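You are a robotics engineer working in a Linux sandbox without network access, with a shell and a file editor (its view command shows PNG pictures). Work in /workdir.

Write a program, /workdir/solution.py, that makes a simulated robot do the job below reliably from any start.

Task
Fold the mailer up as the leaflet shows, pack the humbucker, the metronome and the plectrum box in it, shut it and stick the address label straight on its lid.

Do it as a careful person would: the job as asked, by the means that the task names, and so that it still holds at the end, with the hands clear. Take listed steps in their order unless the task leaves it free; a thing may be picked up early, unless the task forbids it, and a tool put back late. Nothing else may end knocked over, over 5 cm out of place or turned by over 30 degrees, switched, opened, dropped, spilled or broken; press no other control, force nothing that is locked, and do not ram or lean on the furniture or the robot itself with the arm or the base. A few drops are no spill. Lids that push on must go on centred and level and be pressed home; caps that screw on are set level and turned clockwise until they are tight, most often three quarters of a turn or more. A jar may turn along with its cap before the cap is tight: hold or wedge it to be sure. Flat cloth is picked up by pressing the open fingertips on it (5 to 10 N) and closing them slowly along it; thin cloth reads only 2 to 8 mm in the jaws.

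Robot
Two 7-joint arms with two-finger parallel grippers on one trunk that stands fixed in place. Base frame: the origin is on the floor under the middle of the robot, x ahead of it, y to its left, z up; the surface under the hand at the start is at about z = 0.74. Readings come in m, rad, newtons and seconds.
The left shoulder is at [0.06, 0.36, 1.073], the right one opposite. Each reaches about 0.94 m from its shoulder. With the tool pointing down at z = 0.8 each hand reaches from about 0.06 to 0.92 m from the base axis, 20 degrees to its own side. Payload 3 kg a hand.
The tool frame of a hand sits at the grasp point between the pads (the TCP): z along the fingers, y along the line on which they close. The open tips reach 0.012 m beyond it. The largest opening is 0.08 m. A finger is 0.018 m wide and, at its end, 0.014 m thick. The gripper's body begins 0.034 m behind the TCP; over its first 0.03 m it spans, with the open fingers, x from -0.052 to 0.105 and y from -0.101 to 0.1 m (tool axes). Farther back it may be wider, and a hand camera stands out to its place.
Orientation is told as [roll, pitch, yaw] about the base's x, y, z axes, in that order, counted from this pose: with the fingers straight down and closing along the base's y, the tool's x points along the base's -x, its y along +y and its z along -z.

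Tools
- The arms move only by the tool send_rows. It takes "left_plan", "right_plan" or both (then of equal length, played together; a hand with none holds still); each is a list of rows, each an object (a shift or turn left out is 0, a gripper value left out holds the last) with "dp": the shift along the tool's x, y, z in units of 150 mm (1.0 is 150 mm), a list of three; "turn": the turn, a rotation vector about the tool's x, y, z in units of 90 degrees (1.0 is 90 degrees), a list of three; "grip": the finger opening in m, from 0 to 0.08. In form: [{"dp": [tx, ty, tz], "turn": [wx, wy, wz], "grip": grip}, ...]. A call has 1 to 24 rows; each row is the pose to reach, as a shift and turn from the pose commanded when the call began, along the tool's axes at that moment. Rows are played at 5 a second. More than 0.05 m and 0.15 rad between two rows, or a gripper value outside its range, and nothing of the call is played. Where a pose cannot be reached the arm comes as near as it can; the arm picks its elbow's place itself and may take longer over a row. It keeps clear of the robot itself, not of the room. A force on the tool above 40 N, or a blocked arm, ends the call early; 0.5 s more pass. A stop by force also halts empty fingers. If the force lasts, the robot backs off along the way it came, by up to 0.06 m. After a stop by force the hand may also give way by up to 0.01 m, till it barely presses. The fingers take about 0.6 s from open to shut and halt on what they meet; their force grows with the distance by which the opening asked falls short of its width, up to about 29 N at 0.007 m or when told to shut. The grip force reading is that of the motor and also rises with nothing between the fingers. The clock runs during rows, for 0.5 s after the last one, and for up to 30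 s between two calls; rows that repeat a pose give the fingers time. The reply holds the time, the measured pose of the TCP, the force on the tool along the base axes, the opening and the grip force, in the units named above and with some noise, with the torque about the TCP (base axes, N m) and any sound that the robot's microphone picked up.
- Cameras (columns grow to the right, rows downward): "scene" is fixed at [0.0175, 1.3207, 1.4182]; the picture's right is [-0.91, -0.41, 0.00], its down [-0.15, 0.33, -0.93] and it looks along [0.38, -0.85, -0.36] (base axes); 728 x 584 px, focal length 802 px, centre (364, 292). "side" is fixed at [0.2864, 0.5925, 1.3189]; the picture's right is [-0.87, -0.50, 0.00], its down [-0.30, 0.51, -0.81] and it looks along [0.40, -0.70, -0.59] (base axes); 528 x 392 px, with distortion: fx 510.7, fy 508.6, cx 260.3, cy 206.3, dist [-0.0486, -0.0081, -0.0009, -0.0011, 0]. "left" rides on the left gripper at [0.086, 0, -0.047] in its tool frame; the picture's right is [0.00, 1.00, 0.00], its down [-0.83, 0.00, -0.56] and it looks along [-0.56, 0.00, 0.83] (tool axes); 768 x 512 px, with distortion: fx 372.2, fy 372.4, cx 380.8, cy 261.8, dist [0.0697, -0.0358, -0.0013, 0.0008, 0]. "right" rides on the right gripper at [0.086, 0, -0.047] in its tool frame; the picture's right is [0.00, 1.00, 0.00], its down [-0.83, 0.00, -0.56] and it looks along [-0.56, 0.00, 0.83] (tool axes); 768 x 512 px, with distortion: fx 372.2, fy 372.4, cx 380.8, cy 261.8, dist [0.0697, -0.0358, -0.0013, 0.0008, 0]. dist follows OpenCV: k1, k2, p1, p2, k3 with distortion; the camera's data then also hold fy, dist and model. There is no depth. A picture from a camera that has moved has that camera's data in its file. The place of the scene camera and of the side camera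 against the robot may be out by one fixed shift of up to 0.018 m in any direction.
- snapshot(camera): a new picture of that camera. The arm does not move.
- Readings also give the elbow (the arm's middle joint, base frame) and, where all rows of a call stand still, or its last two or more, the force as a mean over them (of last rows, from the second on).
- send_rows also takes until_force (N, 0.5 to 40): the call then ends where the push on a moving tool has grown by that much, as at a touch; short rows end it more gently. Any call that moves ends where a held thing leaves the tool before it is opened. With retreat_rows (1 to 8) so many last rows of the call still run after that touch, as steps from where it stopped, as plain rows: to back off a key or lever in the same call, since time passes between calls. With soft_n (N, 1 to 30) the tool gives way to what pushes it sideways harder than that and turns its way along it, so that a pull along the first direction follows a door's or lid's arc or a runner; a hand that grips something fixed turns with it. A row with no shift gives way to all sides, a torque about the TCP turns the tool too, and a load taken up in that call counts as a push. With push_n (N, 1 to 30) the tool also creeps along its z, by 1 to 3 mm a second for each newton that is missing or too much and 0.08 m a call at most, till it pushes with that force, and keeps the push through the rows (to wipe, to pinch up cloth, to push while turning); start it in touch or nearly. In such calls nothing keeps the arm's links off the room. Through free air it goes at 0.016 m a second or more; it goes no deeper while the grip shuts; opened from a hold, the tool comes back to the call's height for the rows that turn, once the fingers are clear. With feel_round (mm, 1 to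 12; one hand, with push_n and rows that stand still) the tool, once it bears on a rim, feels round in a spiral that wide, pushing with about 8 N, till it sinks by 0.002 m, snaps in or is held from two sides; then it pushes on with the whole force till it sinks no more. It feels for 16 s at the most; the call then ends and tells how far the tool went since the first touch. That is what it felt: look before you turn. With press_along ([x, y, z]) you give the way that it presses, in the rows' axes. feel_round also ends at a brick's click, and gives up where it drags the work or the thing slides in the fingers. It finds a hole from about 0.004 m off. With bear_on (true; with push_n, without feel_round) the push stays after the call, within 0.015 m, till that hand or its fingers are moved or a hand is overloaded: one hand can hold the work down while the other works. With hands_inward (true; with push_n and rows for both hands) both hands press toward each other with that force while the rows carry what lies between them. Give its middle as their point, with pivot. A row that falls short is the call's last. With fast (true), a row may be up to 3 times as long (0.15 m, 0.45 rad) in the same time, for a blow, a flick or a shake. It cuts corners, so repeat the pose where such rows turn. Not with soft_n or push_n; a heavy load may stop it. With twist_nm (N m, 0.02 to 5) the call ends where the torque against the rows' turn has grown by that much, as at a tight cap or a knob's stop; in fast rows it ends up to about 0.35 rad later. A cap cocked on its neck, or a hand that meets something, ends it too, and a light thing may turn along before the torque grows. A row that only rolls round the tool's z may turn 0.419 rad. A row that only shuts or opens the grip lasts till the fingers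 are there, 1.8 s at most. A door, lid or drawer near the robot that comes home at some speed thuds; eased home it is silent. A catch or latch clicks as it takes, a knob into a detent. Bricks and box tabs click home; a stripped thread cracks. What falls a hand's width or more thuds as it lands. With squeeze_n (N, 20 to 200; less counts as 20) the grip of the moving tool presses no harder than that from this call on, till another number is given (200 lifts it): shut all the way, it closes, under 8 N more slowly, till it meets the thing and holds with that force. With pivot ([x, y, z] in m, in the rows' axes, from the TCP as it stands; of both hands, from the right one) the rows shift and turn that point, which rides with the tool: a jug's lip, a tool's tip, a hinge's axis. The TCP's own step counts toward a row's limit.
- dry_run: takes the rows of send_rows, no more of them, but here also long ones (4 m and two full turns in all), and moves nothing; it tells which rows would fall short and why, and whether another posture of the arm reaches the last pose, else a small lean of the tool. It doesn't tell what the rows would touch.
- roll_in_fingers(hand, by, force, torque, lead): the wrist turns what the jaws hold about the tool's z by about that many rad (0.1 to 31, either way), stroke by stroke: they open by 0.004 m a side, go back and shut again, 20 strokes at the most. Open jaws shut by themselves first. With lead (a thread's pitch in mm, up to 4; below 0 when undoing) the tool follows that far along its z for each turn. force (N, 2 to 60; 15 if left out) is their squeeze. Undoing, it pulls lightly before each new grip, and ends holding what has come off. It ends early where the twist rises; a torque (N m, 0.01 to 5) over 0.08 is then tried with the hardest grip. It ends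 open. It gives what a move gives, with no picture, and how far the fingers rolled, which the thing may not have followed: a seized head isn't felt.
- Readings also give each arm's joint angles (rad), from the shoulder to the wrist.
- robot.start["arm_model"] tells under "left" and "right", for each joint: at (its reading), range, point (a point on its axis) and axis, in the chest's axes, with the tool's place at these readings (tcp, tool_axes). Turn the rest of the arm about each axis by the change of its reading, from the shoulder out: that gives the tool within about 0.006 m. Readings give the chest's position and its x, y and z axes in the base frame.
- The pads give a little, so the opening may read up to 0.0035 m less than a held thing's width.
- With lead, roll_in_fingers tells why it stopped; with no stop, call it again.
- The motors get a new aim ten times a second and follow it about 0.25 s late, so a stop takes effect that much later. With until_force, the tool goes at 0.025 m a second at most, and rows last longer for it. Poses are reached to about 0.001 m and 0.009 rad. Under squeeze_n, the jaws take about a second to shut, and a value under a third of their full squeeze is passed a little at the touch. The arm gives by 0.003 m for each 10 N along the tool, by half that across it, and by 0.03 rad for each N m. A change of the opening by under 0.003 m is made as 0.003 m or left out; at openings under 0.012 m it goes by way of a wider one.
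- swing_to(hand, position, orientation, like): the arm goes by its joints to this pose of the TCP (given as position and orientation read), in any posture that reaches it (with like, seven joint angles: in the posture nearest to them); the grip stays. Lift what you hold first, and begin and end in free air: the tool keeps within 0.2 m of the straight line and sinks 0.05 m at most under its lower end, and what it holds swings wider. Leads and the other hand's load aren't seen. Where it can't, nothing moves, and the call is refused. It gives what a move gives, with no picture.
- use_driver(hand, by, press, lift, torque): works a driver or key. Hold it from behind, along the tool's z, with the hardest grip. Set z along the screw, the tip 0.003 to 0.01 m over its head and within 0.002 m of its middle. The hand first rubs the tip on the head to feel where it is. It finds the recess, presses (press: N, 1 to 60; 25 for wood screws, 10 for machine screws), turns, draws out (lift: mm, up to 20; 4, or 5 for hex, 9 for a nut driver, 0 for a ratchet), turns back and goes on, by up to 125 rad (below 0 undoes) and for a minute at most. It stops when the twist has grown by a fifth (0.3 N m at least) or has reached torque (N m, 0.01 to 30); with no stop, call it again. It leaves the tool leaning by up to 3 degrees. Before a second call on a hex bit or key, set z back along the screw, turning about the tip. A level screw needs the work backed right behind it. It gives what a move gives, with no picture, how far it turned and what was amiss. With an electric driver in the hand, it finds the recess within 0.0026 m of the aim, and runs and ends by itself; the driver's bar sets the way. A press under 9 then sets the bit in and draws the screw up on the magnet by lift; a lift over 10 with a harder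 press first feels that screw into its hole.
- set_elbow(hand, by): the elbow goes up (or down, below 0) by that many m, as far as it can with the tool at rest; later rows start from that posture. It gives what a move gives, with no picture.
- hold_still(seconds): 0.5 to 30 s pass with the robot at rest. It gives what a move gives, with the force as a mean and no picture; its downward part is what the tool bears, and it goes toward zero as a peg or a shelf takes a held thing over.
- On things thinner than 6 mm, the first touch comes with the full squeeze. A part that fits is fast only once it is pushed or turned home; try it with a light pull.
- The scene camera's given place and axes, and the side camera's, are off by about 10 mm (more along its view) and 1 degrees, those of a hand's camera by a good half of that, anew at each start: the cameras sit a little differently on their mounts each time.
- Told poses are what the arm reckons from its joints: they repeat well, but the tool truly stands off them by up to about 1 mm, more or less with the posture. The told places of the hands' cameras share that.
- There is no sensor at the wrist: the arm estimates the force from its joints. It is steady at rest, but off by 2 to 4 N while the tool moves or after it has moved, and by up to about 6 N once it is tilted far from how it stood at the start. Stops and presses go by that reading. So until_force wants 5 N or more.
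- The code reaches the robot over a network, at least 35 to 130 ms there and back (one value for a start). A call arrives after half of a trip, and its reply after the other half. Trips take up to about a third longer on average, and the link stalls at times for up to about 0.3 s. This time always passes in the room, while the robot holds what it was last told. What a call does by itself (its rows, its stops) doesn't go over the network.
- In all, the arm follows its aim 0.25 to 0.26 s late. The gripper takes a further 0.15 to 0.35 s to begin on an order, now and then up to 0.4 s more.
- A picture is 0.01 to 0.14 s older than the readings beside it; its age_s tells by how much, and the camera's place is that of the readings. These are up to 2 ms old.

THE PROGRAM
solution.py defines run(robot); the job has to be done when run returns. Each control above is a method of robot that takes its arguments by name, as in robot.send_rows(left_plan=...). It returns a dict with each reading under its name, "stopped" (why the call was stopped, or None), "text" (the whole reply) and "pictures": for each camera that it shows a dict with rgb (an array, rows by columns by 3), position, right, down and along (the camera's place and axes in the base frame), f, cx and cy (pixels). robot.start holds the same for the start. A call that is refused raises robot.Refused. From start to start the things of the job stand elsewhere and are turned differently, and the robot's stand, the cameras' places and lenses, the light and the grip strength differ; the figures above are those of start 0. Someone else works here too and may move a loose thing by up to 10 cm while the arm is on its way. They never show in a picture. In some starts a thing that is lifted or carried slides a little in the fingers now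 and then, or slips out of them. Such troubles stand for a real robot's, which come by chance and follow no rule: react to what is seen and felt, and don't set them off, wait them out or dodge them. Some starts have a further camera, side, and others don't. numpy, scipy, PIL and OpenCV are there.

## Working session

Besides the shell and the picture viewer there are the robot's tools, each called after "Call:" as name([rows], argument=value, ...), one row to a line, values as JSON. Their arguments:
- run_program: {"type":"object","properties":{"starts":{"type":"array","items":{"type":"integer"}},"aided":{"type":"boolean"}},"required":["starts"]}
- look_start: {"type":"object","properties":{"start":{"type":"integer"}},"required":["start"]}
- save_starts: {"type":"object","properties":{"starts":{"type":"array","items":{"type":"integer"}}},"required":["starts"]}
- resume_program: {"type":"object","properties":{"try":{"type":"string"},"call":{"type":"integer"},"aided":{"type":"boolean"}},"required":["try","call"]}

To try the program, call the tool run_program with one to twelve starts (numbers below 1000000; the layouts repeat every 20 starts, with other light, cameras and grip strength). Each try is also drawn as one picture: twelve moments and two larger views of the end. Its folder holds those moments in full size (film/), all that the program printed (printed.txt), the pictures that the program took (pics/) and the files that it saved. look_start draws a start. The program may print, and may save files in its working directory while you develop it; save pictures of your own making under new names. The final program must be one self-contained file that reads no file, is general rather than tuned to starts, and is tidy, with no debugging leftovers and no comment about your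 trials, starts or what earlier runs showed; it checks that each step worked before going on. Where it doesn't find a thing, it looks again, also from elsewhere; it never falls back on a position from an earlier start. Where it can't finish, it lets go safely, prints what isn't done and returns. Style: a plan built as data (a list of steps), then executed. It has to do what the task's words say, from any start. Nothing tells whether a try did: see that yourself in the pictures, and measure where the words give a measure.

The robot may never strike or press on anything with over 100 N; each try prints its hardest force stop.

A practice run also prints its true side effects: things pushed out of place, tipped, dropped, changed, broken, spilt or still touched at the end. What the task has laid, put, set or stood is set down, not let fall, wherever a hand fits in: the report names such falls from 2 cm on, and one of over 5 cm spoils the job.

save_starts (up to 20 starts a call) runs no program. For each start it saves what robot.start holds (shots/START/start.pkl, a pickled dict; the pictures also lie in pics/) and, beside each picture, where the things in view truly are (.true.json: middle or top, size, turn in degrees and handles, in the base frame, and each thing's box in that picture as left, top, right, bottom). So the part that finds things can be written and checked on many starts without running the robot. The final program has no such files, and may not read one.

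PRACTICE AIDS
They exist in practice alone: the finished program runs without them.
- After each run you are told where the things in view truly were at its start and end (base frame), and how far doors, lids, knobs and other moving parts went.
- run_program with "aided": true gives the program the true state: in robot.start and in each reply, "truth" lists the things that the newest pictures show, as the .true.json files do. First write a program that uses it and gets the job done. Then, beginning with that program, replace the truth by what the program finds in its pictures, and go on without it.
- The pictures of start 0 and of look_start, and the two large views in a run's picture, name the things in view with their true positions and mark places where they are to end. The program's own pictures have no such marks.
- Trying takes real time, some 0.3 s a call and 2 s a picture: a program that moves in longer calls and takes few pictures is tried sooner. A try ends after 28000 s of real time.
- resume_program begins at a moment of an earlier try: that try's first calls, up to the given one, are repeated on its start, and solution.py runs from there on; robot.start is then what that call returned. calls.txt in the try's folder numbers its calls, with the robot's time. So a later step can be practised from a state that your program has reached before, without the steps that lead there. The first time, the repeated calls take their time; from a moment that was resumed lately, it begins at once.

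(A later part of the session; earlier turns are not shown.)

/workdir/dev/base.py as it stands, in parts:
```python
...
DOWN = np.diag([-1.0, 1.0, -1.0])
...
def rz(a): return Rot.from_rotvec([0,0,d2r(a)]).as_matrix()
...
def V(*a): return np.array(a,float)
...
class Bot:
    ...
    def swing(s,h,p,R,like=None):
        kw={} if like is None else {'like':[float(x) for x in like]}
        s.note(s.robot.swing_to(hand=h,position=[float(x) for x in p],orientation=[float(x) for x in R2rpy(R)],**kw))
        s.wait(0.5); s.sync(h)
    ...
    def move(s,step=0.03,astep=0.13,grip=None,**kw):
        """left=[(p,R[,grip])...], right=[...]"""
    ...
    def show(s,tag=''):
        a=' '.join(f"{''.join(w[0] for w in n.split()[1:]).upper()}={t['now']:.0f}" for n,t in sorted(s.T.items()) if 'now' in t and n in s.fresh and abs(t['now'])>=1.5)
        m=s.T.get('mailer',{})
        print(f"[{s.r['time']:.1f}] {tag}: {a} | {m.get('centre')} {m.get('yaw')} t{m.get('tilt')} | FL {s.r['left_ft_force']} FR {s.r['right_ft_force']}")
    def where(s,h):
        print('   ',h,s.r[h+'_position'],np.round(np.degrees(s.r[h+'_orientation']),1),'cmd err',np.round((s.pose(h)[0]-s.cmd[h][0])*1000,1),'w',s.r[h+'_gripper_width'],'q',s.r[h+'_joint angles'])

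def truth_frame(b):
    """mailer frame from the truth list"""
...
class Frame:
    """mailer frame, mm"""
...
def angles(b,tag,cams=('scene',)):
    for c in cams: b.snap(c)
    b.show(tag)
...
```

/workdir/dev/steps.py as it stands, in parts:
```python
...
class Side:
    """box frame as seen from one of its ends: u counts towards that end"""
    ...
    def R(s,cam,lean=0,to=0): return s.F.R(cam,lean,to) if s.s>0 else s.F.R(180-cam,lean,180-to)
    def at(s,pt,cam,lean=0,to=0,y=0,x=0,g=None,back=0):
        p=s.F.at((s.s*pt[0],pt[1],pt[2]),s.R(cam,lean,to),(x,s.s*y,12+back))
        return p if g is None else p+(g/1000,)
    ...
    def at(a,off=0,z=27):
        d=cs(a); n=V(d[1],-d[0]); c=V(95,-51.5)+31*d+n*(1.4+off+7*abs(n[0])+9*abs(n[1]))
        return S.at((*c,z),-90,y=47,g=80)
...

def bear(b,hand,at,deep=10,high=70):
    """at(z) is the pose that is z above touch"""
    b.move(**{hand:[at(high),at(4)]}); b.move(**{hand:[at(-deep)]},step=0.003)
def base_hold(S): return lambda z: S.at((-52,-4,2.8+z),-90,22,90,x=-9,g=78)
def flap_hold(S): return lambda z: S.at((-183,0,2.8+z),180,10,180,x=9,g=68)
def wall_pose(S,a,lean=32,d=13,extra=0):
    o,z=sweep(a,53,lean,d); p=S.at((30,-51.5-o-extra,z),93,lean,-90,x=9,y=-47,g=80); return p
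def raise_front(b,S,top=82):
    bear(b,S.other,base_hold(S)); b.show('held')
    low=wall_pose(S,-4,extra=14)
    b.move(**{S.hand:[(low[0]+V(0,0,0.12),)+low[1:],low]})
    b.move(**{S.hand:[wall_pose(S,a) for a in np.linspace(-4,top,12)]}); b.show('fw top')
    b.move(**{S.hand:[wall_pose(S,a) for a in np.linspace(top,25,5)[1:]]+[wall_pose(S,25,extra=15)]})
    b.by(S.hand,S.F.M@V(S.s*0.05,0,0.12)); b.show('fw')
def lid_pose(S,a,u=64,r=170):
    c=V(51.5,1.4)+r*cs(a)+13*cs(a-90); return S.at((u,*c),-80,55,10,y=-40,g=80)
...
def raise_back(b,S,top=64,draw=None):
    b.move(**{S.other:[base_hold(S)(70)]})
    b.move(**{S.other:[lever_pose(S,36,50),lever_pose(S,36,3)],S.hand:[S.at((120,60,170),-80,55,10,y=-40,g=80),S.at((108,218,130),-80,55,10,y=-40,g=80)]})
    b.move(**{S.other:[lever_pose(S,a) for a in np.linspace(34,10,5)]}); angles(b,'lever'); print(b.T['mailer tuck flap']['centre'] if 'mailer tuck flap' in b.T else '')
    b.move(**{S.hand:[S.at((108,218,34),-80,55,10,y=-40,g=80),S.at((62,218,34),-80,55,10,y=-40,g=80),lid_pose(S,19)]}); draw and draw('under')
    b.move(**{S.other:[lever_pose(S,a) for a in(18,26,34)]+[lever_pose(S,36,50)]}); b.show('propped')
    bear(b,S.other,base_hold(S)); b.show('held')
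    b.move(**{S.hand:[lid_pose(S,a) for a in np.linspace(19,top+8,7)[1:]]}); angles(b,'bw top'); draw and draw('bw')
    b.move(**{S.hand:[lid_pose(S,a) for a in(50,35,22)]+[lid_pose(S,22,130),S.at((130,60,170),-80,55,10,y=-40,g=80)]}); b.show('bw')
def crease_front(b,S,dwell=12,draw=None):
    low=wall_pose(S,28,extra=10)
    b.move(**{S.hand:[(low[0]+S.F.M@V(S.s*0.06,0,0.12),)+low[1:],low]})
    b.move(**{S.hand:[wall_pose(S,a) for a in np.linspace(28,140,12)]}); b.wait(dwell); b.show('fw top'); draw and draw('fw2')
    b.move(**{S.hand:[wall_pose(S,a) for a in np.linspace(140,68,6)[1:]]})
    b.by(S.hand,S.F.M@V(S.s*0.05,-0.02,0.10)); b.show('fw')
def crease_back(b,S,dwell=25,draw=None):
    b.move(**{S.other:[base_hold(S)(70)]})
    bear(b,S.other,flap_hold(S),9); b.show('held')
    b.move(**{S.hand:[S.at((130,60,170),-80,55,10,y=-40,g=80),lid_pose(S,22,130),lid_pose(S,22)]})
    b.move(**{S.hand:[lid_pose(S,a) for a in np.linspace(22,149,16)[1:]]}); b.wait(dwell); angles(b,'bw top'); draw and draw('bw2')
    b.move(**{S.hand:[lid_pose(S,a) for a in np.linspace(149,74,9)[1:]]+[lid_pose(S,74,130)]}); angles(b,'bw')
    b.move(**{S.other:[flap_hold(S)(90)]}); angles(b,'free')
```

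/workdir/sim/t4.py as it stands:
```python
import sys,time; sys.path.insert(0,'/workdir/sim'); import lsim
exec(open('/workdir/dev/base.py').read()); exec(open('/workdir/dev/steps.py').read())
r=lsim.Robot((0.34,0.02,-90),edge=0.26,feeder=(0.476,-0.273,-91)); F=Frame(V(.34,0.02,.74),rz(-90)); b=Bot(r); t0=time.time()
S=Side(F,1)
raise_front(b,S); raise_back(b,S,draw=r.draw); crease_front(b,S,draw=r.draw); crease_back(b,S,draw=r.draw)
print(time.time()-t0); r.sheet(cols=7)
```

View /workdir/start0/pics/000_scene.png

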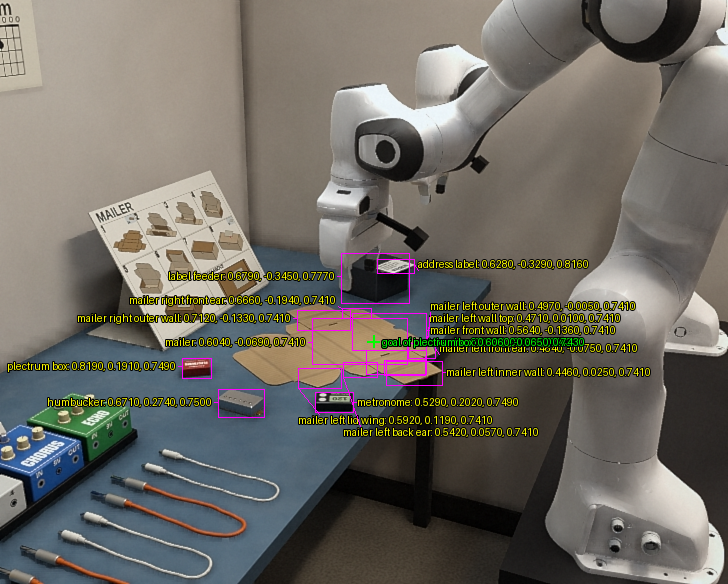

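```bash
cd /workdir; cat dev/e13.py; cat last.sh; cat dump.py; python3 dump.py 2>/dev/null | head -60; ls v
```

```text
def run_(robot):
    b=Bot(robot); t0=time.time()
    b.swing('left',[0.5,0.25,0.95],DOWN); b.swing('right',[0.5,-0.25,0.95],DOWN)
    F=Frame(V(0.5,0.0,0.74),rz(-90))
    for (A,B,dv,dz) in [((-90,0,0),(-90,0,0),0,0),((0,0,0),(-90,0,0),0,0),((-90,0,0),(180,0,0),0,0),((0,0,0),(180,0,0),0,0),((0,20,0),(180,20,180),0,0),((0,20,0),(-90,0,0),0,0),
                        ((-90,0,0),(-90,0,0),50,0),((-90,0,0),(-90,0,0),100,0),((-90,0,0),(-90,0,0),-100,0),((-90,0,0),(-90,0,0),150,0),((-90,0,0),(-90,0,0),0,100),((0,20,0),(-90,0,0),80,0),((0,20,0),(-90,0,0),30,30),((-90,20,0),(-90,20,180),0,0)]:
        RA,RB=F.R(*A),F.R(*B); a=F.at((75,0,60),RA)
        L=[F.at((u,dv,60+dz),RB) for u in range(-200,76,12)]
        t=dry(b,left=L,right=[a]*len(L))
        print(A,B,dv,dz,'\n    ',t[:600].replace('\n',' | '))
    print('real',time.time()-t0)
d=$(ls -d runs/* | sort -V | tail -1); echo $d; grep -v '^ *$' $d/printed.txt | cut -c1-${1:-220}
import json,glob,pickle,numpy as np
for s in range(20):
    T={}
    for f in glob.glob(f'shots/{s}/pics/*.true.json'):
        for t in json.load(open(f))['things']: T.setdefault(t['name'],t)
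    st=pickle.load(open(f'shots/{s}/start.pkl','rb'))
    print('==',s,list(st['pictures']),st['left_position'],st['right_position'],st['chest position'],st['pictures']['scene']['position'])
    for n,t in T.items():
        if 'moves' not in t and n!='mailer inside': print('   ',n,t.get('centre',t.get('top')),t.get('size'),t.get('yaw'))
== 0 ['scene', 'right', 'left', 'side'] [0.4737, 0.2251, 1.002] [0.5018, -0.2095, 1.0294] [0.0001, -0.0001, 1.073] [0.0175 1.3207 1.4182]
    mailer [0.604, -0.069, 0.741] [0.196, 0.103, 0.003] -31.0
    humbucker [0.671, 0.274, 0.75] [0.084, 0.038, 0.021] 178.0
    metronome [0.529, 0.202, 0.749] [0.064, 0.04, 0.018] 23.0
    plectrum box [0.819, 0.191, 0.749] [0.05, 0.038, 0.018] 36.0
    address label [0.628, -0.329, 0.816] [0.08, 0.06, 0.0] -107.0
    label feeder [0.679, -0.345, 0.777] [0.12, 0.118, 0.075] -107.0
== 1 ['scene', 'right', 'left', 'side'] [0.5561, 0.3925, 0.9852] [0.6015, -0.1826, 1.0581] [-0.0001, -0.0002, 1.0729] [0.1931 0.7463 1.0664]
    mailer [0.521, -0.018, 0.741] [0.196, 0.103, 0.003] -91.0
    humbucker [0.586, 0.333, 0.75] [0.084, 0.038, 0.021] 125.0
    metronome [0.635, 0.217, 0.749] [0.064, 0.04, 0.018] 26.0
    plectrum box [0.737, 0.342, 0.749] [0.05, 0.038, 0.018] 141.0
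    address label [0.647, -0.33, 0.816] [0.08, 0.06, 0.0] -109.0
    power lead [0.575, 0.472, 0.742] None None
    power plug [0.687, 0.451, 0.745] [0.011, 0.011, 0.045] 90.0
    patch lead [0.573, 0.558, 0.743] None None
    patch plug [0.694, 0.537, 0.746] [0.013, 0.013, 0.071] 90.0
== 2 ['scene', 'right', 'left', 'side'] [0.5424, 0.2847, 0.9893] [0.5393, -0.1794, 1.0861] [-0.0, 0.0, 1.0731] [0.4391 0.8396 1.1522]
    mailer [0.535, -0.042, 0.741] [0.196, 0.103, 0.003] 113.0
    humbucker [0.409, 0.287, 0.75] [0.084, 0.038, 0.021] -94.0
    metronome [0.547, 0.25, 0.749] [0.064, 0.04, 0.018] -79.0
    plectrum box [0.701, 0.053, 0.749] [0.05, 0.038, 0.018] -112.0
    address label [0.676, -0.323, 0.816] [0.08, 0.06, 0.0] -82.0
    power plug [0.587, 0.351, 0.745] [0.011, 0.011, 0.045] 90.0
    power lead [0.475, 0.372, 0.742] None None
    patch plug [0.594, 0.437, 0.746] [0.013, 0.013, 0.071] 90.0
    patch lead [0.473, 0.459, 0.743] None None
== 3 ['scene', 'right', 'left', 'side'] [0.5121, 0.3208, 1.0511] [0.5574, -0.1863, 1.0816] [-0.0001, -0.0, 1.0729] [0.2141 0.7331 1.1285]
    mailer [0.458, -0.036, 0.741] [0.196, 0.103, 0.003] -88.0
    humbucker [0.415, 0.229, 0.75] [0.084, 0.038, 0.021] -148.0
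    metronome [0.59, 0.279, 0.749] [0.064, 0.04, 0.018] -172.0
    plectrum box [0.542, 0.18, 0.749] [0.05, 0.038, 0.018] 37.0
    address label [0.454, -0.343, 0.816] [0.08, 0.06, 0.0] -96.0
    power plug [0.537, 0.451, 0.745] [0.011, 0.011, 0.045] 90.0
    label feeder [0.506, -0.349, 0.777] [0.12, 0.118, 0.075] -96.0
    power lead [0.425, 0.472, 0.742] None None
== 4 ['scene', 'right', 'left', 'side'] [0.5754, 0.2612, 1.0269] [0.6096, -0.2525, 1.0475] [-0.0, 0.0, 1.0729] [0.0766 0.6295 1.2717]
    mailer [0.597, -0.07, 0.741] [0.196, 0.103, 0.003] 40.0
    humbucker [0.501, 0.316, 0.75] [0.084, 0.038, 0.021] -64.0
    metronome [0.687, 0.213, 0.749] [0.064, 0.04, 0.018] -113.0
    plectrum box [0.584, 0.261, 0.749] [0.05, 0.038, 0.018] 143.0
    address label [0.523, -0.366, 0.816] [0.08, 0.06, 0.0] -119.0
    label feeder [0.569, -0.392, 0.777] [0.12, 0.118, 0.075] -119.0
    power plug [0.637, 0.401, 0.745] [0.011, 0.011, 0.045] 90.0
    power lead [0.525, 0.422, 0.742] None None
== 5 ['scene', 'right', 'left', 'side'] [0.5636, 0.1985, 1.0178] [0.5803, -0.2983, 1.0365] [-0.0001, -0.0001, 1.0728] [0.1844 0.7795 1.0899]
    mailer [0.435, -0.168, 0.741] [0.196, 0.103, 0.003] -80.0
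    humbucker [0.404, 0.271, 0.75] [0.084, 0.038, 0.021] 83.0
    metronome [0.59, 0.141, 0.749] [0.064, 0.04, 0.018] 119.0
    plectrum box [0.439, 0.181, 0.749] [0.05, 0.038, 0.018] -26.0
    address label [0.362, -0.435, 0.816] [0.08, 0.06, 0.0] -105.0
    power plug [0.487, 0.351, 0.745] [0.011, 0.011, 0.045] 90.0
    label feeder [0.413, -0.449, 0.777] [0.12, 0.118, 0.075] -105.0
== 6 ['scene', 'right', 'left', 'side'] [0.4738, 0.3149, 1.0305] [0.6728, -0.118, 0.9824] [0.0001, 0.0001, 1.0729] [0.2638 1.2504 1.229 ]
    mailer [0.57, 0.076, 0.741] [0.196, 0.103, 0.003] 58.0
    humbucker [0.419, 0.393, 0.75] [0.084, 0.038, 0.021] -110.0
    metronome [0.507, 0.34, 0.749] [0.064, 0.04, 0.018] -128.0
    plectrum box [0.61, 0.375, 0.749] [0.05, 0.038, 0.018] 12.0
    address label [0.483, -0.409, 0.816] [0.08, 0.06, 0.0] -61.0
    leaflet [0.876, 0.048, 0.873] [0.42, 0.193, 0.265] -99.0
a.png
b.png
m0.png
m12.png
m16.png
m4.png
m8.png
sc.png
```

```bash
cd /workdir; grep -n "cage" dev/*.py | head; echo; cat dev/e12.py; echo; cat dev/e10.py | head -50
```

```text
dev/e10.py:5:    def cage(x,y,yaw,z,gap=1.5):
dev/e10.py:11:    go(cage(*P,40,6)); go(cage(*P,5,6)); go(cage(*P,0,6),cage(*P,0),step=0.003); b.show('in'); b.where('left'); b.where('right')
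dev/e10.py:13:        go(*[cage(*(np.array(P)*(1-t)+np.array(Q)*t),0) for t in np.linspace(0,1,6)[1:]],step=0.008); P=Q; b.show(f'{Q}'); b.where('left'); b.where('right')
dev/e10.py:14:    go(cage(*P,0,5),cage(*P,60,5)); b.snap('scene'); b.show('out')

def run(robot):
    try: run_(robot)
    except SystemExit: pass
def run_(robot):
    b=Bot(robot); t0=time.time()
    F=Frame(V(0.485,-0.0198,0.74),rz(-89.2))
    b.by('left',[0,0.05,0.1])
    b.lift('right',0.03)
    Rr=F.R(-90,30,90)
    hold(b,'right',F,(60,-15,2.8),Rr,0.07,off=(-9,0,12),deep=10); b.show('held'); b.where('right')
    R=F.R(-90,30,-90); off=(-9,0,12)
    def fw(a,lean,R,u=-65):
        s,z=sweep(a,53,lean,13); return F.at((u,-51.5-s,z),R,off)
    b.to('left',*F.at((-200,-130,90),R,off),g=0)
    b.to('left',*F.at((-65,-125,-14),R,off)); b.to('left',*fw(-8,30,R))
    b.move(left=[fw(a,30,R) for a in np.linspace(0,80,12)]); b.show('fw 80')
    b.move(left=[fw(a,30,R) for a in np.linspace(65,20,5)]); b.by('left',[-0.02,0.08,0.06]); b.show('fw off')
    b.lift('right',0.1); b.show('free')
    Rr=F.R(0,10,0)
    hold(b,'right',F,(185,10,2.8),Rr,0.04,off=(9,0,12),deep=9); b.show('held'); b.where('right')
    R=F.R(-90)
    b.to('left',*F.at((-35,-110,70),R,off),g=0.03); b.to('left',*fw(25,0,R,-35))
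    for T in [0,10,20,30]:
        b.move(left=[fw(a,0,R,-35) for a in np.linspace(30 if T==0 else 65,143,12)])
        if T: b.wait(T)
        b.show(f'fw top {T}')
        b.move(left=[fw(a,0,R,-35) for a in np.linspace(135,60,6)]); b.show('   rest')
    b.by('left',[-0.01,0,0.08])
    R=F.R(-100,55,170); s=ysign(F,R,(-1,0,0)); pad_=(0,s*40,12)
    def arc(a,r,d): 
        return (51.5+r*math.cos(d2r(a))+d*math.sin(d2r(a)),1.4+r*math.sin(d2r(a))-d*math.cos(d2r(a)))
    b.to('left',*F.at((-170,60,150),R,pad_),g=0.08); b.to('left',*F.at((-150,*arc(20,170,13)),R,pad_))
    b.to('left',*F.at((-64,*arc(20,170,13)),R,pad_))
    for T in [0,30,30]:
        b.move(left=[F.at((-66,*arc(a,170,13)),R,pad_) for a in np.linspace(30 if T==0 else 70,148,16)])
        if T: b.wait(T)
        angles(b,f'bw top {T}')
        b.move(left=[F.at((-66,*arc(a,170,13)),R,pad_) for a in np.linspace(140,62,10)]); angles(b,'   rest')
    b.by('left',[0,0.1,0.03]); b.lift('right',0.1); angles(b,'end')
    print('real',time.time()-t0)
    pad()

def run(robot):
    b=Bot(robot); t0=time.time()
    F=Frame(V(0.521,-0.018,0.74),rz(-91.45))
    b.swing('left',[0.55,0.2,0.95],DOWN); b.swing('right',[0.45,-0.2,0.95],DOWN)
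    def cage(x,y,yaw,z,gap=1.5):
        G=Frame(V(x,y,0.74),rz(yaw)); R=G.R(-90)
        return dict(left=G.at((-156.2-gap,61.8+gap,z),R)+(0,),right=G.at((156.2+gap,-61.8-gap,z),R)+(0,))
    def go(*poses,**kw):
        b.move(left=[p['left'] for p in poses],right=[p['right'] for p in poses],**kw)
    P=(0.521,-0.018,-91.45)
    go(cage(*P,40,6)); go(cage(*P,5,6)); go(cage(*P,0,6),cage(*P,0),step=0.003); b.show('in'); b.where('left'); b.where('right')
    for Q in [(0.56,-0.04,-80),(0.56,-0.04,-100),(0.53,-0.03,-90),(0.485,-0.02,-90)]:
        go(*[cage(*(np.array(P)*(1-t)+np.array(Q)*t),0) for t in np.linspace(0,1,6)[1:]],step=0.008); P=Q; b.show(f'{Q}'); b.where('left'); b.where('right')
    go(cage(*P,0,5),cage(*P,60,5)); b.snap('scene'); b.show('out')
    F=Frame(*truth_frame(b)); print(F.O,F.M[:,0])
    Rr=F.R(-90)
    b.to('left',[0.62,0.22,0.9])
    b.to('right',*F.at((45,-97,60),Rr),g=0.04); b.to('right',*F.at((45,-97,5),Rr))
    def zt(tag):
        b.snap('scene'); print('   ',{n[7:]:b.T[n]['centre'] for n in ['mailer tuck flap','mailer lid','mailer left lid wing'] if n in b.fresh}); b.show(tag)
    for z in [-11]:
        b.to('right',*F.at((45,-97,z),Rr),step=0.002); zt(f'lever {z}')
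    R=F.R(-100,55,170); s=ysign(F,R,(-1,0,0)); pad_=(0,s*40,12)
    b.to('left',*F.at((-105,218,120),R,pad_),g=0.08); b.to('left',*F.at((-105,218,28),R,pad_)); b.where('left'); zt('beside')
    b.to('left',*F.at((-62,216,28),R,pad_),step=0.01); zt('under')
    b.to('left',*F.at((-62,216,38),R,pad_),step=0.01)
    b.to('right',*F.at((45,-97,8),Rr),step=0.002); zt('released')
    b.wait(5); zt('waited')
    Rr=F.R(-90,15,90)
    hold(b,'right',F,(55,-15,6),Rr,0.055,off=(-9,0,12),deep=12); zt('held'); b.where('right')
    def arc(a,r,d): 
        return (51.5+r*math.cos(d2r(a))+d*math.sin(d2r(a)),1.4+r*math.sin(d2r(a))-d*math.cos(d2r(a)))
    for a in [20,30,40,50,60,70]:
        b.to('left',*F.at((-63-a*0.05,*arc(a,170,13)),R,pad_),step=0.008); rep(b,F,'left',pad_,f'a {a}')
    zt('top'); b.snap('left')
    for a in [55,40,25]:
        b.to('left',*F.at((-66,*arc(a,170,13)),R,pad_),step=0.015)
    b.to('left',*F.at((-140,*arc(25,170,13)),R,pad_)); zt('free')
    print('real',time.time()-t0)
    pad()
```

```bash
cd /workdir; python3 - <<'E'
s=open('dev/steps.py').read()
s=s.replace("lid_pose(S,22,130)","lid_pose(S,22,104)").replace("lid_pose(S,74,130)","lid_pose(S,74,104)").replace("S.at((130,60,170),-80,55,10,y=-40,g=80)","S.at((104,120,190),-80,55,10,y=-40,g=80)")
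s+='''
def cage_poses(x,y,yaw,z,gap=1.5):
    G=Frame(V(x,y,0.74),rz(yaw)); R=G.R(-90)
    return dict(left=G.at((-156.2-gap,61.8+gap,z),R)+(0,),right=G.at((156.2+gap,-61.8-gap,z),R)+(0,))
def cage(b,P,Q):
    def go(*poses,**kw): b.move(left=[p['left'] for p in poses],right=[p['right'] for p in poses],**kw)
    go(cage_poses(*P,60,6)); go(cage_poses(*P,5,6)); go(cage_poses(*P,0.7,6),cage_poses(*P,0.7),step=0.003)
    go(*[cage_poses(*(np.array(P)*(1-t)+np.array(Q)*t),0.7) for t in np.linspace(0,1,6)[1:]],step=0.008)
    go(cage_poses(*Q,0.7,5),cage_poses(*Q,70,5)); angles(b,'caged')
'''
open('dev/steps.py','w').write(s)
E
cat > dev/e14.py <<'E'
def run_(robot):
    b=Bot(robot); t0=time.time()
    b.swing('left',[0.55,0.2,0.95],DOWN); b.swing('right',[0.45,-0.2,0.95],DOWN)
    cage(b,(0.521,-0.018,-91.45),(0.535,0.02,-90))
    F=Frame(*truth_frame(b)); S=Side(F,1)
    raise_front(b,S); angles(b,'A')
    raise_back(b,S); angles(b,'B')
    F=Frame(*truth_frame(b)); S=Side(F,1)
    crease_front(b,S); angles(b,'C')
    crease_back(b,S); angles(b,'D')
    print('real',time.time()-t0)
E
cat dev/base.py dev/steps.py dev/e14.py > solution.py; timeout 500 python3 sim/t4.py 2>&1 | tail -22
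```

```text
[5.0] held:  | [0.34, 0.02, 0.7414] -90.0 t0 | FL [-0.5, -0.1, 28.4] FR [0.0, 0.0, 0.0]
[13.7] fw top: FW=78 RFE=12 | [0.3406, 0.02, 0.7414] -89.7 t0 | FL [0.4, -0.5, 30.1] FR [-5.8, -1.4, -2.6]
[16.2] fw: FW=37 RFE=3 | [0.3407, 0.02, 0.7414] -89.6 t0 | FL [0.3, -0.3, 28.3] FR [0.0, 0.0, 0.0]
[24.9] lever: FW=30 RFE=3 | [0.3369, 0.0199, 0.7599] -89.7 t21 | FL [-0.4, 0.0, 0.9] FR [0.0, 0.0, 0.0]
[np.float64(0.5582), np.float64(0.0213), np.float64(0.8398)]
[27.8] propped: FW=37 RFE=3 | [0.3396, 0.02, 0.7516] -89.7 t11 | FL [0.0, 0.0, 0.0] FR [0.0, -0.0, -0.2]
[30.5] held: BW=13 FW=37 L=8 RFE=3 | [0.3408, 0.0199, 0.7414] -89.7 t0 | FL [0.2, -0.3, 29.7] FR [0.0, 0.0, -1.3]
[31.9] bw top: BW=63 FW=37 L=12 RFE=3 | [0.3408, 0.0199, 0.7414] -89.7 t0 | FL [0.5, 0.2, 25.9] FR [1.2, -0.0, -1.0]
[35.2] bw: BW=27 FW=37 L=3 RFE=3 | [0.3408, 0.0199, 0.7414] -89.7 t0 | FL [0.2, -0.2, 28.3] FR [0.0, 0.0, 0.0]
[44.8] fw top: BW=27 FW=133 L=3 | [0.3421, 0.02, 0.7414] -89.0 t0 | FL [1.6, -0.5, 28.2] FR [-3.6, -0.2, 5.7]
[47.1] fw: BW=27 FW=74 L=3 RFE=3 | [0.3421, 0.02, 0.7414] -89.0 t0 | FL [1.4, -0.3, 28.4] FR [0.0, 0.0, 0.0]
[52.6] held: BW=27 FW=74 L=3 RFE=3 | [0.3421, 0.02, 0.7415] -89.0 t0 | FL [0.0, -1.0, 24.3] FR [0.0, 0.0, 0.0]
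[63.7] bw top: BW=128 FW=74 L=30 RFE=3 TF=2 | [0.3394, 0.0199, 0.7415] -89.8 t0 | FL [-0.6, -0.0, 24.0] FR [0.5, 0.0, 1.2]
[65.9] bw: BW=76 FW=74 L=15 RFE=3 | [0.3394, 0.0199, 0.7414] -89.8 t0 | FL [-0.1, -0.0, 24.4] FR [0.0, 0.0, 0.0]
[67.0] free: BW=76 FW=74 L=15 RFE=3 | [0.3394, 0.0199, 0.7414] -89.8 t0 | FL [0.0, 0.0, 0.0] FR [0.0, 0.0, 0.0]
18.707756519317627
```

Call:
run_program(starts=[1], aided=true)

```text
start 1: the program ran to its end; ended at 29 s after 16 calls; force stops 0; side effects: po mailer is still touched; po mailer front is still touched; po mailer right front ear is still touched; po mailer left side is still touched; picture: runs/020_start1/film.png
truly, at the start (base frame, m): mailer middle [0.521, -0.018, 0.741], turned -91.0 degrees; humbucker middle [0.586, 0.333, 0.75], turned 125.0 degrees; mailer inside top [0.525, -0.018, 0.743], turned -91.0 degrees; metronome middle [0.635, 0.217, 0.749], turned 26.0 degrees; plectrum box middle [0.737, 0.342, 0.749], turned 141.0 degrees; address label middle [0.647, -0.33, 0.816], turned -109.0 degrees; power lead middle [0.575, 0.472, 0.742]; power plug middle [0.687, 0.451, 0.745], turned 90.0 degrees; power plug middle [0.687, 0.493, 0.745], turned 90.0 degrees; patch lead middle [0.573, 0.558, 0.743]; patch plug middle [0.694, 0.537, 0.746], turned 90.0 degrees; mailer right back ear middle [0.594, -0.137, 0.741], turned to 0.0 degrees (shut 90.0, open 0.0); mailer right wall top middle [0.517, -0.172, 0.741], turned to 0.0 degrees (shut 90.0, open 0.0); mailer right inner wall middle [0.516, -0.201, 0.741], turned to 0.0 degrees (shut 90.0, open 0.0); mailer right lid wing middle [0.673, -0.128, 0.741], turned to 0.0 degrees (shut 90.0, open 0.0); patch plug middle [0.694, 0.579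, 0.746], turned 90.0 degrees
truly, at the end (base frame, m): mailer middle [0.544, 0.017, 0.743], turned -88.0 degrees; humbucker middle [0.586, 0.333, 0.75], turned 125.0 degrees; mailer inside top [0.548, 0.017, 0.745], turned -88.0 degrees; metronome middle [0.635, 0.218, 0.749], turned 26.0 degrees; plectrum box middle [0.737, 0.342, 0.749], turned 141.0 degrees; address label middle [0.647, -0.33, 0.816], turned -109.0 degrees; mailer right front ear middle [0.484, -0.102, 0.767], turned to 4.8 degrees (shut 90.0, open 0.0); mailer left outer wall middle [0.54, 0.142, 0.743], turned to 0.2 degrees (shut 90.0, open 0.0); mailer front wall middle [0.478, 0.015, 0.766], turned to 52.2 degrees (shut 90.0, open 0.0); mailer left front ear middle [0.474, 0.132, 0.765], turned to 0.0 degrees (shut 90.0, open 0.0); mailer back wall middle [0.623, 0.02, 0.742], turned to 1.8 degrees (shut 90.0, open 0.0); mailer left wall top middle [0.539, 0.172, 0.743], turned to 0.0 degrees (shut 90.0, open 0.0); mailer left back ear middle [0.617, 0.137, 0.742], turned to 0.1 degrees (shut 90.0, open 0.0); mailer right outer wall middle [0.549, -0.108, 0.744], turned to -0.0 degrees (shut 90.0, open 0.0); mailer right wall top middle [0.55, -0.138, 0.744], turned to 0.1 degrees (shut 90.0, open 0.0); mailer left inner wall middle [0.538, 0.201, 0.743], turned to 0.0 degrees (shut 90.0, open 0.0)
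truly, parts that move: mailer right back ear turns from 90 (shut) to 0 (open) degrees: 0 at the start, 0 to 0 on the way, 0 at the end; mailer right wall top turns from 90 (shut) to 0 (open) degrees: 0 at the start, 0 to 0.1 on the way, 0.1 at the end; mailer right inner wall turns from 90 (shut) to 0 (open) degrees: 0 at the start, 0 to 0 on the way, -0 at the end; mailer right lid wing turns from 90 (shut) to 0 (open) degrees: 0 at the start, 0 to 0 on the way, 0 at the end; mailer left inner wall turns from 90 (shut) to 0 (open) degrees: 0 at the start, 0 to 0 on the way, 0 at the end; mailer left wall top turns from 90 (shut) to 0 (open) degrees: 0 at the start, 0 to 0 on the way, 0 at the end; mailer left outer wall turns from 90 (shut) to 0 (open) degrees: -0 at the start, -0 to 0.2 on the way, 0.2 at the end; mailer left back ear turns from 90 (shut) to 0 (open) degrees: 0 at the start, 0 to 0.1 on the way, 0.1 at the end
```

```bash
cd /workdir; ./last.sh; cat runs/020_start1/calls.txt | cut -c1-150 | tail -8
```

```text
runs/020_start1
[13.3] caged:  | [0.535, 0.018, 0.742] -91.0 t0 | FL [0.0, 2.2, 0.9] FR [-0.5, 1.3, -0.2]
[17.0] held:  | [0.536, 0.017, 0.741] -91.0 t0 | FL [-11.5, 5.7, 25.0] FR [-0.8, 2.4, -0.3]
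   >> ['stopped in row 12 (left hand): the arm was blocked (hand on something outside); the commanded pose is now the measured one']
    left [0.5329, 0.069, 0.7595] [ 0.  21.2  0.6] cmd err [ 5.  -1.1 12.2] w 0.0779 q [0.368, 0.695, 0.143, 1.899, 0.11, 0.881, 0.421]
    right [0.4544, -0.059, 0.7862] [   2.2   31.9 -176.7] cmd err [-9.2 -0.6 -1.3] w 0.0796 q [1.573, 0.768, -0.623, 2.143, 2.386, -0.131, 1.84]
[29.0] abort: BW=2 FW=52 RFE=5 | [0.544, 0.017, 0.743] -88.0 t2 | FL [2.1, 0.9, 3.4] FR [-1.2, -0.5, -0.9]
9 13.3 s send_rows
10 13.3 s snapshot
11 15.5 s send_rows
12 17.0 s send_rows
13 24.4 s send_rows
14 25.7 s send_rows
15 29.0 s send_rows
16 29.0 s snapshot
```

View /workdir/runs/020_start1/film.png

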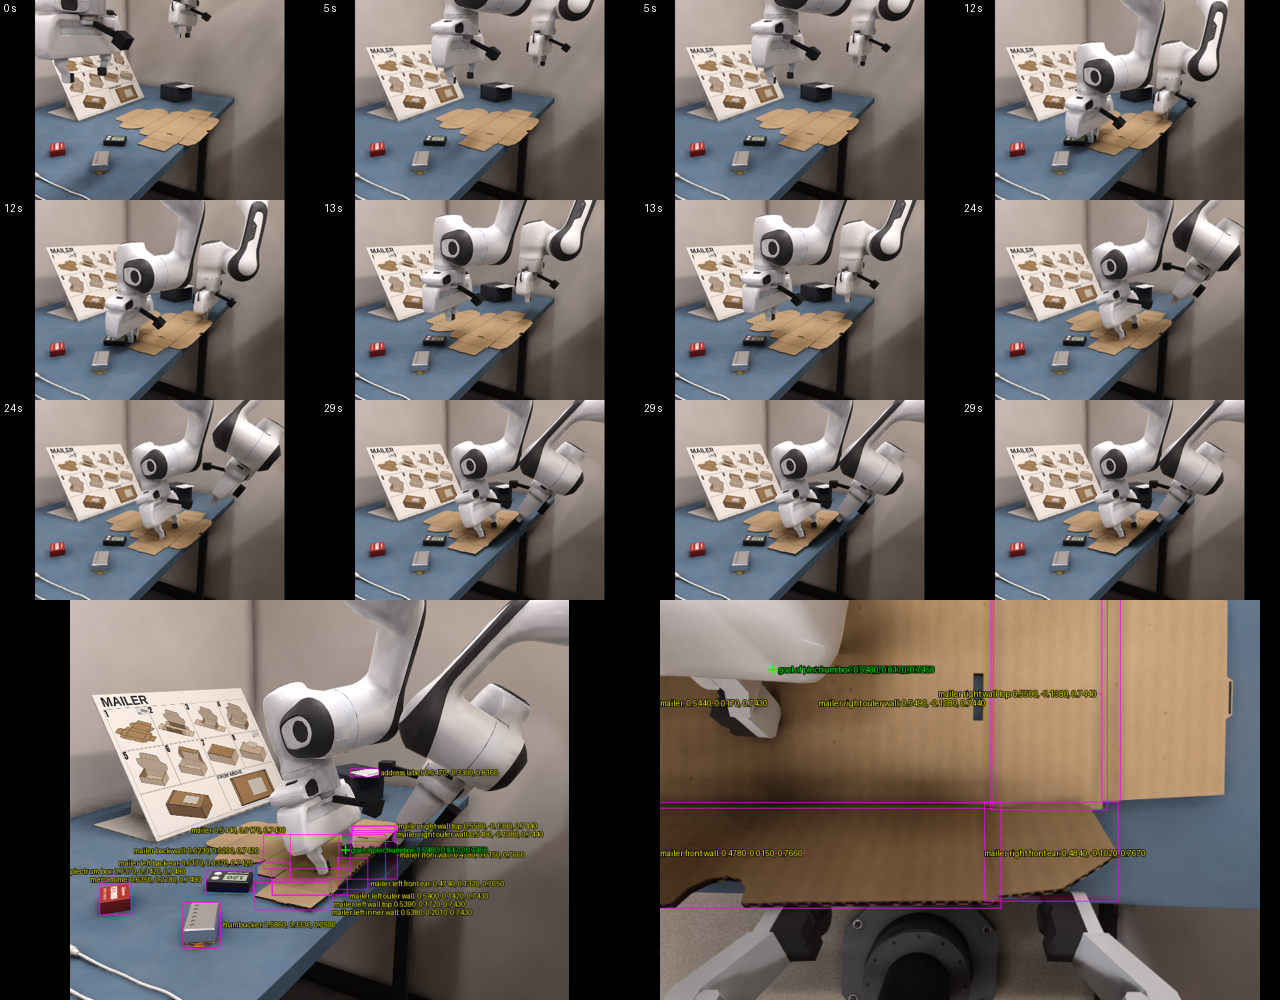

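```bash
cd /workdir; cat > dev/e15.py <<'E'
def run_(robot):
    b=Bot(robot); t0=time.time()
    F=Frame(V(0.535,0.018,0.74),rz(-91)); S=Side(F,1)
    b.where('left'); b.where('right'); print(base_hold(S)(-10)[0])
    for a in np.linspace(-4,82,12):
        b.move(right=[wall_pose(S,a)]); b.show(f'{a:.0f}'); b.where('left'); b.where('right'); print('      ',b.r['left_ft_torque'],b.r['right_ft_torque'])
E
cat dev/base.py dev/steps.py dev/e15.py > solution.py; ls runs/020_start1/film
```

```text
00_0s.png
01_5s.png
02_5s.png
03_12s.png
04_12s.png
05_13s.png
06_13s.png
07_24s.png
08_24s.png
09_29s.png
10_29s.png
11_29s.png
```

Call:
resume_program(try="020_start1", call=14, aided=true)

```text
start 1: the program ran to its end; ended at 35 s after 12 calls; force stops 0; side effects: po mailer is still touched; po mailer front is still touched; po mailer right front ear is still touched; po mailer left side is still touched; picture: runs/021_start1/film.png
truly, at the start (base frame, m): mailer middle [0.521, -0.018, 0.741], turned -91.0 degrees; humbucker middle [0.586, 0.333, 0.75], turned 125.0 degrees; mailer inside top [0.525, -0.018, 0.743], turned -91.0 degrees; metronome middle [0.635, 0.217, 0.749], turned 26.0 degrees; plectrum box middle [0.737, 0.342, 0.749], turned 141.0 degrees; address label middle [0.647, -0.33, 0.816], turned -109.0 degrees; power lead middle [0.575, 0.472, 0.742]; power plug middle [0.687, 0.451, 0.745], turned 90.0 degrees; power plug middle [0.687, 0.493, 0.745], turned 90.0 degrees; patch lead middle [0.573, 0.558, 0.743]; patch plug middle [0.694, 0.537, 0.746], turned 90.0 degrees; mailer right back ear middle [0.594, -0.137, 0.741], turned to 0.0 degrees (shut 90.0, open 0.0); mailer right wall top middle [0.517, -0.172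, 0.741], turned to 0.0 degrees (shut 90.0, open 0.0); mailer right inner wall middle [0.516, -0.201, 0.741], turned to 0.0 degrees (shut 90.0, open 0.0); mailer right lid wing middle [0.673, -0.128, 0.741], turned to 0.0 degrees (shut 90.0, open 0.0); patch plug middle [0.694, 0.579, 0.746], turned 90.0 degrees
truly, at the end (base frame, m): mailer middle [0.539, 0.016, 0.741], turned -90.0 degrees; humbucker middle [0.586, 0.333, 0.75], turned 125.0 degrees; mailer inside top [0.543, 0.016, 0.743], turned -90.0 degrees; metronome middle [0.635, 0.218, 0.749], turned 26.0 degrees; plectrum box middle [0.737, 0.342, 0.749], turned 141.0 degrees; address label middle [0.647, -0.33, 0.816], turned -109.0 degrees; mailer right front ear middle [0.484, -0.101, 0.767], turned to 9.9 degrees (shut 90.0, open 0.0); mailer front wall middle [0.48, 0.016, 0.767], turned to 74.1 degrees (shut 90.0, open 0.0); mailer left outer wall middle [0.539, 0.141, 0.741], turned to 0.0 degrees (shut 90.0, open 0.0); mailer left front ear middle [0.481, 0.134, 0.766], turned to 0.0 degrees (shut 90.0, open 0.0); mailer back wall middle [0.617, 0.016, 0.741], turned to 0.0 degrees (shut 90.0, open 0.0); mailer right outer wall middle [0.539, -0.109, 0.741], turned to 0.0 degrees (shut 90.0, open 0.0); mailer left wall top middle [0.539, 0.171, 0.742], turned to 0.0 degrees (shut 90.0, open 0.0); mailer left back ear middle [0.616, 0.133, 0.742], turned to 0.0 degrees (shut 90.0, open 0.0); mailer right wall top middle [0.539, -0.139, 0.742], turned to 0.1 degrees (shut 90.0, open 0.0); mailer left inner wall middle [0.539, 0.2, 0.742], turned to 0.0 degrees (shut 90.0, open 0.0)
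truly, parts that move: mailer right back ear turns from 90 (shut) to 0 (open) degrees: 0 at the start, 0 to 0 on the way, 0 at the end; mailer right wall top turns from 90 (shut) to 0 (open) degrees: 0 at the start, 0 to 0.1 on the way, 0.1 at the end; mailer right inner wall turns from 90 (shut) to 0 (open) degrees: 0 at the start, 0 to 0 on the way, -0 at the end; mailer right lid wing turns from 90 (shut) to 0 (open) degrees: 0 at the start, 0 to 0 on the way, 0 at the end; mailer left inner wall turns from 90 (shut) to 0 (open) degrees: 0 at the start, 0 to 0 on the way, 0 at the end; mailer left wall top turns from 90 (shut) to 0 (open) degrees: 0 at the start, 0 to 0 on the way, 0 at the end; mailer left outer wall turns from 90 (shut) to 0 (open) degrees: -0 at the start, -0 to -0 on the way, 0 at the end; mailer left back ear turns from 90 (shut) to 0 (open) degrees: 0 at the start, 0 to 0 on the way, 0 at the end
```

```bash
cd /workdir; ./last.sh
```

```text
runs/021_start1
    left [0.5289, 0.0696, 0.7572] [ 0.1 21.7 -0.7] cmd err [0. 0. 0.] w 0.0781 q [0.37, 0.7, 0.145, 1.899, 0.101, 0.89, 0.407]
    right [0.4094, -0.0575, 0.7321] [   2.1   32.  -177.1] cmd err [0. 0. 0.] w 0.0796 q [1.728, 0.932, -0.668, 2.15, 2.621, -0.044, 1.803]
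[0.5281 0.0701 0.7473]
[26.4] -4:  | [0.536, 0.017, 0.741] -91.0 t0 | FL [-8.1, 4.3, 23.6] FR [-0.8, 0.8, -0.3]
    left [0.529, 0.0696, 0.7572] [ 0.1 21.7 -0.7] cmd err [0.1 0.  0. ] w 0.0781 q [0.37, 0.7, 0.145, 1.897, 0.101, 0.89, 0.407]
    right [0.4242, -0.0574, 0.732] [   1.6   31.8 -177.8] cmd err [-0.2  0.1  0. ] w 0.0796 q [1.672, 0.93, -0.653, 2.124, 2.597, -0.044, 1.798]
       [0.18, -0.26, -0.02] [0.01, -0.14, -0.03]
[27.2] 4: FW=2 RFE=4 | [0.536, 0.017, 0.741] -91.0 t0 | FL [-7.9, 4.2, 23.3] FR [-2.4, -0.6, -0.7]
    left [0.529, 0.0696, 0.7572] [ 0.1 21.7 -0.7] cmd err [0.1 0.  0. ] w 0.0781 q [0.37, 0.7, 0.145, 1.897, 0.101, 0.89, 0.408]
    right [0.424, -0.0574, 0.7391] [   1.5   31.8 -177.8] cmd err [-0.2  0.1 -0.1] w 0.0796 q [1.674, 0.908, -0.656, 2.133, 2.59, -0.052, 1.792]
       [0.2, -0.25, -0.03] [0.1, -0.07, -0.21]
[27.9] 12: FW=9 RFE=6 | [0.537, 0.017, 0.741] -91.0 t0 | FL [-7.5, 4.0, 23.1] FR [-1.4, 0.7, -1.7]
    left [0.5293, 0.0695, 0.7572] [ 0.1 21.7 -0.5] cmd err [ 0.4 -0.1  0. ] w 0.0781 q [0.37, 0.7, 0.145, 1.897, 0.103, 0.89, 0.408]
    right [0.4251, -0.0577, 0.7462] [   1.6   31.7 -177.7] cmd err [ 0.1 -0.2 -0.2] w 0.0796 q [1.67, 0.885, -0.658, 2.142, 2.578, -0.063, 1.785]
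       [0.21, -0.24, 0.03] [0.06, -0.11, -0.26]
[28.7] 19: FW=15 RFE=6 | [0.537, 0.016, 0.741] -91.0 t0 | FL [-6.9, 3.8, 22.9] FR [-3.4, -0.9, -3.2]
    left [0.53, 0.0692, 0.7572] [ 0.1 21.6 -0.3] cmd err [ 1.1 -0.4  0. ] w 0.0781 q [0.37, 0.7, 0.145, 1.897, 0.103, 0.888, 0.412]
    right [0.4268, -0.0582, 0.7527] [   1.7   31.7 -177.6] cmd err [ 0.1 -0.7 -0.7] w 0.0794 q [1.662, 0.864, -0.656, 2.145, 2.567, -0.075, 1.78]
       [0.18, -0.3, 0.16] [-0.02, -0.15, -0.13]
[29.4] 27: FW=22 RFE=7 | [0.538, 0.016, 0.741] -90.0 t0 | FL [-5.8, 2.5, 22.4] FR [-3.1, -1.2, -4.5]
    left [0.5304, 0.0691, 0.7572] [ 0.1 21.5 -0.1] cmd err [ 1.5 -0.5  0. ] w 0.0781 q [0.37, 0.7, 0.143, 1.897, 0.105, 0.887, 0.414]
    right [0.4294, -0.0585, 0.7591] [   1.8   31.7 -177.5] cmd err [-0.  -0.9 -1. ] w 0.0794 q [1.651, 0.845, -0.656, 2.149, 2.553, -0.086, 1.773]
       [0.2, -0.32, 0.2] [0.02, -0.11, -0.2]
[30.1] 35: FW=30 RFE=7 | [0.538, 0.016, 0.741] -90.0 t0 | FL [-5.3, 2.6, 21.9] FR [-4.8, -0.9, -4.2]
    left [0.5306, 0.0691, 0.7571] [ 0.1 21.5 -0.1] cmd err [ 1.7 -0.5 -0.1] w 0.0781 q [0.37, 0.7, 0.143, 1.897, 0.105, 0.887, 0.414]
    right [0.4329, -0.0586, 0.7659] [   1.8   31.7 -177.5] cmd err [-0.1 -1.  -0.5] w 0.0792 q [1.637, 0.824, -0.653, 2.149, 2.539, -0.096, 1.766]
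       [0.19, -0.31, 0.25] [-0.07, -0.16, -0.18]
[30.9] 43: FW=39 RFE=7 | [0.539, 0.016, 0.741] -90.0 t0 | FL [-5.1, 2.4, 21.8] FR [-3.4, -1.9, -1.8]
    left [0.5308, 0.0691, 0.7571] [ 0.1 21.5  0. ] cmd err [ 1.9 -0.5 -0.1] w 0.0781 q [0.37, 0.7, 0.143, 1.897, 0.105, 0.887, 0.415]
    right [0.4372, -0.0587, 0.7719] [   1.6   31.7 -177.6] cmd err [-0.2 -1.  -0.3] w 0.0792 q [1.623, 0.805, -0.651, 2.147, 2.527, -0.105, 1.759]
       [0.2, -0.35, 0.27] [0.07, -0.01, -0.09]
[31.6] 51: FW=46 RFE=9 | [0.539, 0.016, 0.741] -90.0 t0 | FL [-4.7, 2.1, 21.6] FR [-4.0, -1.5, -2.3]
    left [0.5308, 0.0691, 0.7571] [ 0.1 21.5  0. ] cmd err [ 1.9 -0.5 -0.1] w 0.0781 q [0.37, 0.7, 0.143, 1.897, 0.105, 0.887, 0.415]
    right [0.4422, -0.0587, 0.7775] [   1.7   31.7 -177.3] cmd err [-0.3 -0.9  0.3] w 0.0794 q [1.604, 0.789, -0.646, 2.143, 2.512, -0.113, 1.751]
       [0.21, -0.35, 0.29] [0.04, -0.11, -0.11]
[32.3] 59: FW=54 RFE=10 | [0.539, 0.016, 0.741] -90.0 t0 | FL [-4.7, 2.1, 21.5] FR [-4.5, -1.2, -1.2]
    left [0.5309, 0.0691, 0.7571] [ 0.1 21.5  0. ] cmd err [ 2.  -0.5 -0.1] w 0.0781 q [0.37, 0.7, 0.143, 1.897, 0.105, 0.885, 0.415]
    right [0.4471, -0.0587, 0.7816] [   1.6   31.7 -177.4] cmd err [-1.1 -0.8  0.1] w 0.0794 q [1.583, 0.777, -0.637, 2.136, 2.499, -0.122, 1.744]
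       [0.2, -0.35, 0.3] [0.04, -0.12, -0.11]
[33.4] 66: FW=60 RFE=10 | [0.539, 0.016, 0.741] -90.0 t0 | FL [-3.8, 1.7, 20.8] FR [-3.8, -0.3, -2.7]
    left [0.5311, 0.069, 0.7571] [ 0.1 21.4  0.1] cmd err [ 2.2 -0.6 -0.1] w 0.0781 q [0.37, 0.7, 0.143, 1.897, 0.106, 0.885, 0.417]
    right [0.4519, -0.0588, 0.784] [   1.5   31.6 -177.4] cmd err [-1.  -0.8 -0.2] w 0.0796 q [1.583, 0.77, -0.623, 2.157, 2.349, -0.117, 1.897]
       [0.2, -0.35, 0.31] [-0.04, 0.03, -0.08]
[34.1] 74: FW=67 RFE=10 | [0.539, 0.016, 0.741] -90.0 t0 | FL [-4.0, 1.7, 21.0] FR [-6.2, -1.8, -0.3]
    left [0.5311, 0.069, 0.7571] [ 0.1 21.4  0.1] cmd err [ 2.2 -0.6 -0.1] w 0.0781 q [0.37, 0.7, 0.143, 1.895, 0.106, 0.885, 0.417]
    right [0.4571, -0.0588, 0.7866] [   1.6   31.7 -177.4] cmd err [-0.9 -0.7  0.4] w 0.0796 q [1.56, 0.763, -0.614, 2.149, 2.337, -0.126, 1.894]
       [0.21, -0.36, 0.32] [0.09, -0.1, -0.01]
[35.2] 82: FW=74 RFE=10 | [0.539, 0.016, 0.741] -90.0 t0 | FL [-3.8, 1.8, 20.9] FR [-5.9, -0.4, 1.1]
    left [0.5311, 0.069, 0.7573] [ 0.1 21.4  0.1] cmd err [ 2.2 -0.6  0.1] w 0.0781 q [0.37, 0.7, 0.143, 1.895, 0.106, 0.885, 0.417]
    right [0.4623, -0.0586, 0.7881] [   1.6   31.7 -177.3] cmd err [-1.  -0.4  0.6] w 0.0796 q [1.538, 0.759, -0.6, 2.138, 2.323, -0.133, 1.89]
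       [0.19, -0.34, 0.33] [-0.04, -0.04, -0.07]
```

```bash
cd /workdir; python3 - <<'E'
s=open('dev/steps.py').read()
s=s.replace('''def bear(b,hand,at,deep=10,high=70):
    """at(z) is the pose that is z above touch"""
    b.move(**{hand:[at(high),at(4)]}); b.move(**{hand:[at(-deep)]},step=0.003)''','''def bear(b,hand,at,deep=8,high=70,drag=(0,0,0)):
    """at(z) is the pose that is z above touch"""
    low=at(-deep)
    b.move(**{hand:[at(high),at(4)]}); b.move(**{hand:[at(0),(low[0]+V(*drag)/1000,)+low[1:]]},step=0.003)''')
s=s.replace("bear(b,S.other,base_hold(S));","bear(b,S.other,base_hold(S),drag=(-3,1,0));").replace("bear(b,S.other,flap_hold(S),9)","bear(b,S.other,flap_hold(S),8)")
open('dev/steps.py','w').write(s)
E
cat > dev/e14.py <<'E'
def run_(robot):
    b=Bot(robot); t0=time.time()
    F=Frame(V(0.535,0.018,0.74),rz(-91)); S=Side(F,1)
    raise_front(b,S); angles(b,'A')
    raise_back(b,S); angles(b,'B')
    F=Frame(*truth_frame(b)); S=Side(F,1)
    crease_front(b,S); angles(b,'C')
    crease_back(b,S); angles(b,'D')
    print('real',time.time()-t0)
E
cat dev/base.py dev/steps.py dev/e14.py > solution.py
```

```text
(no output)
```

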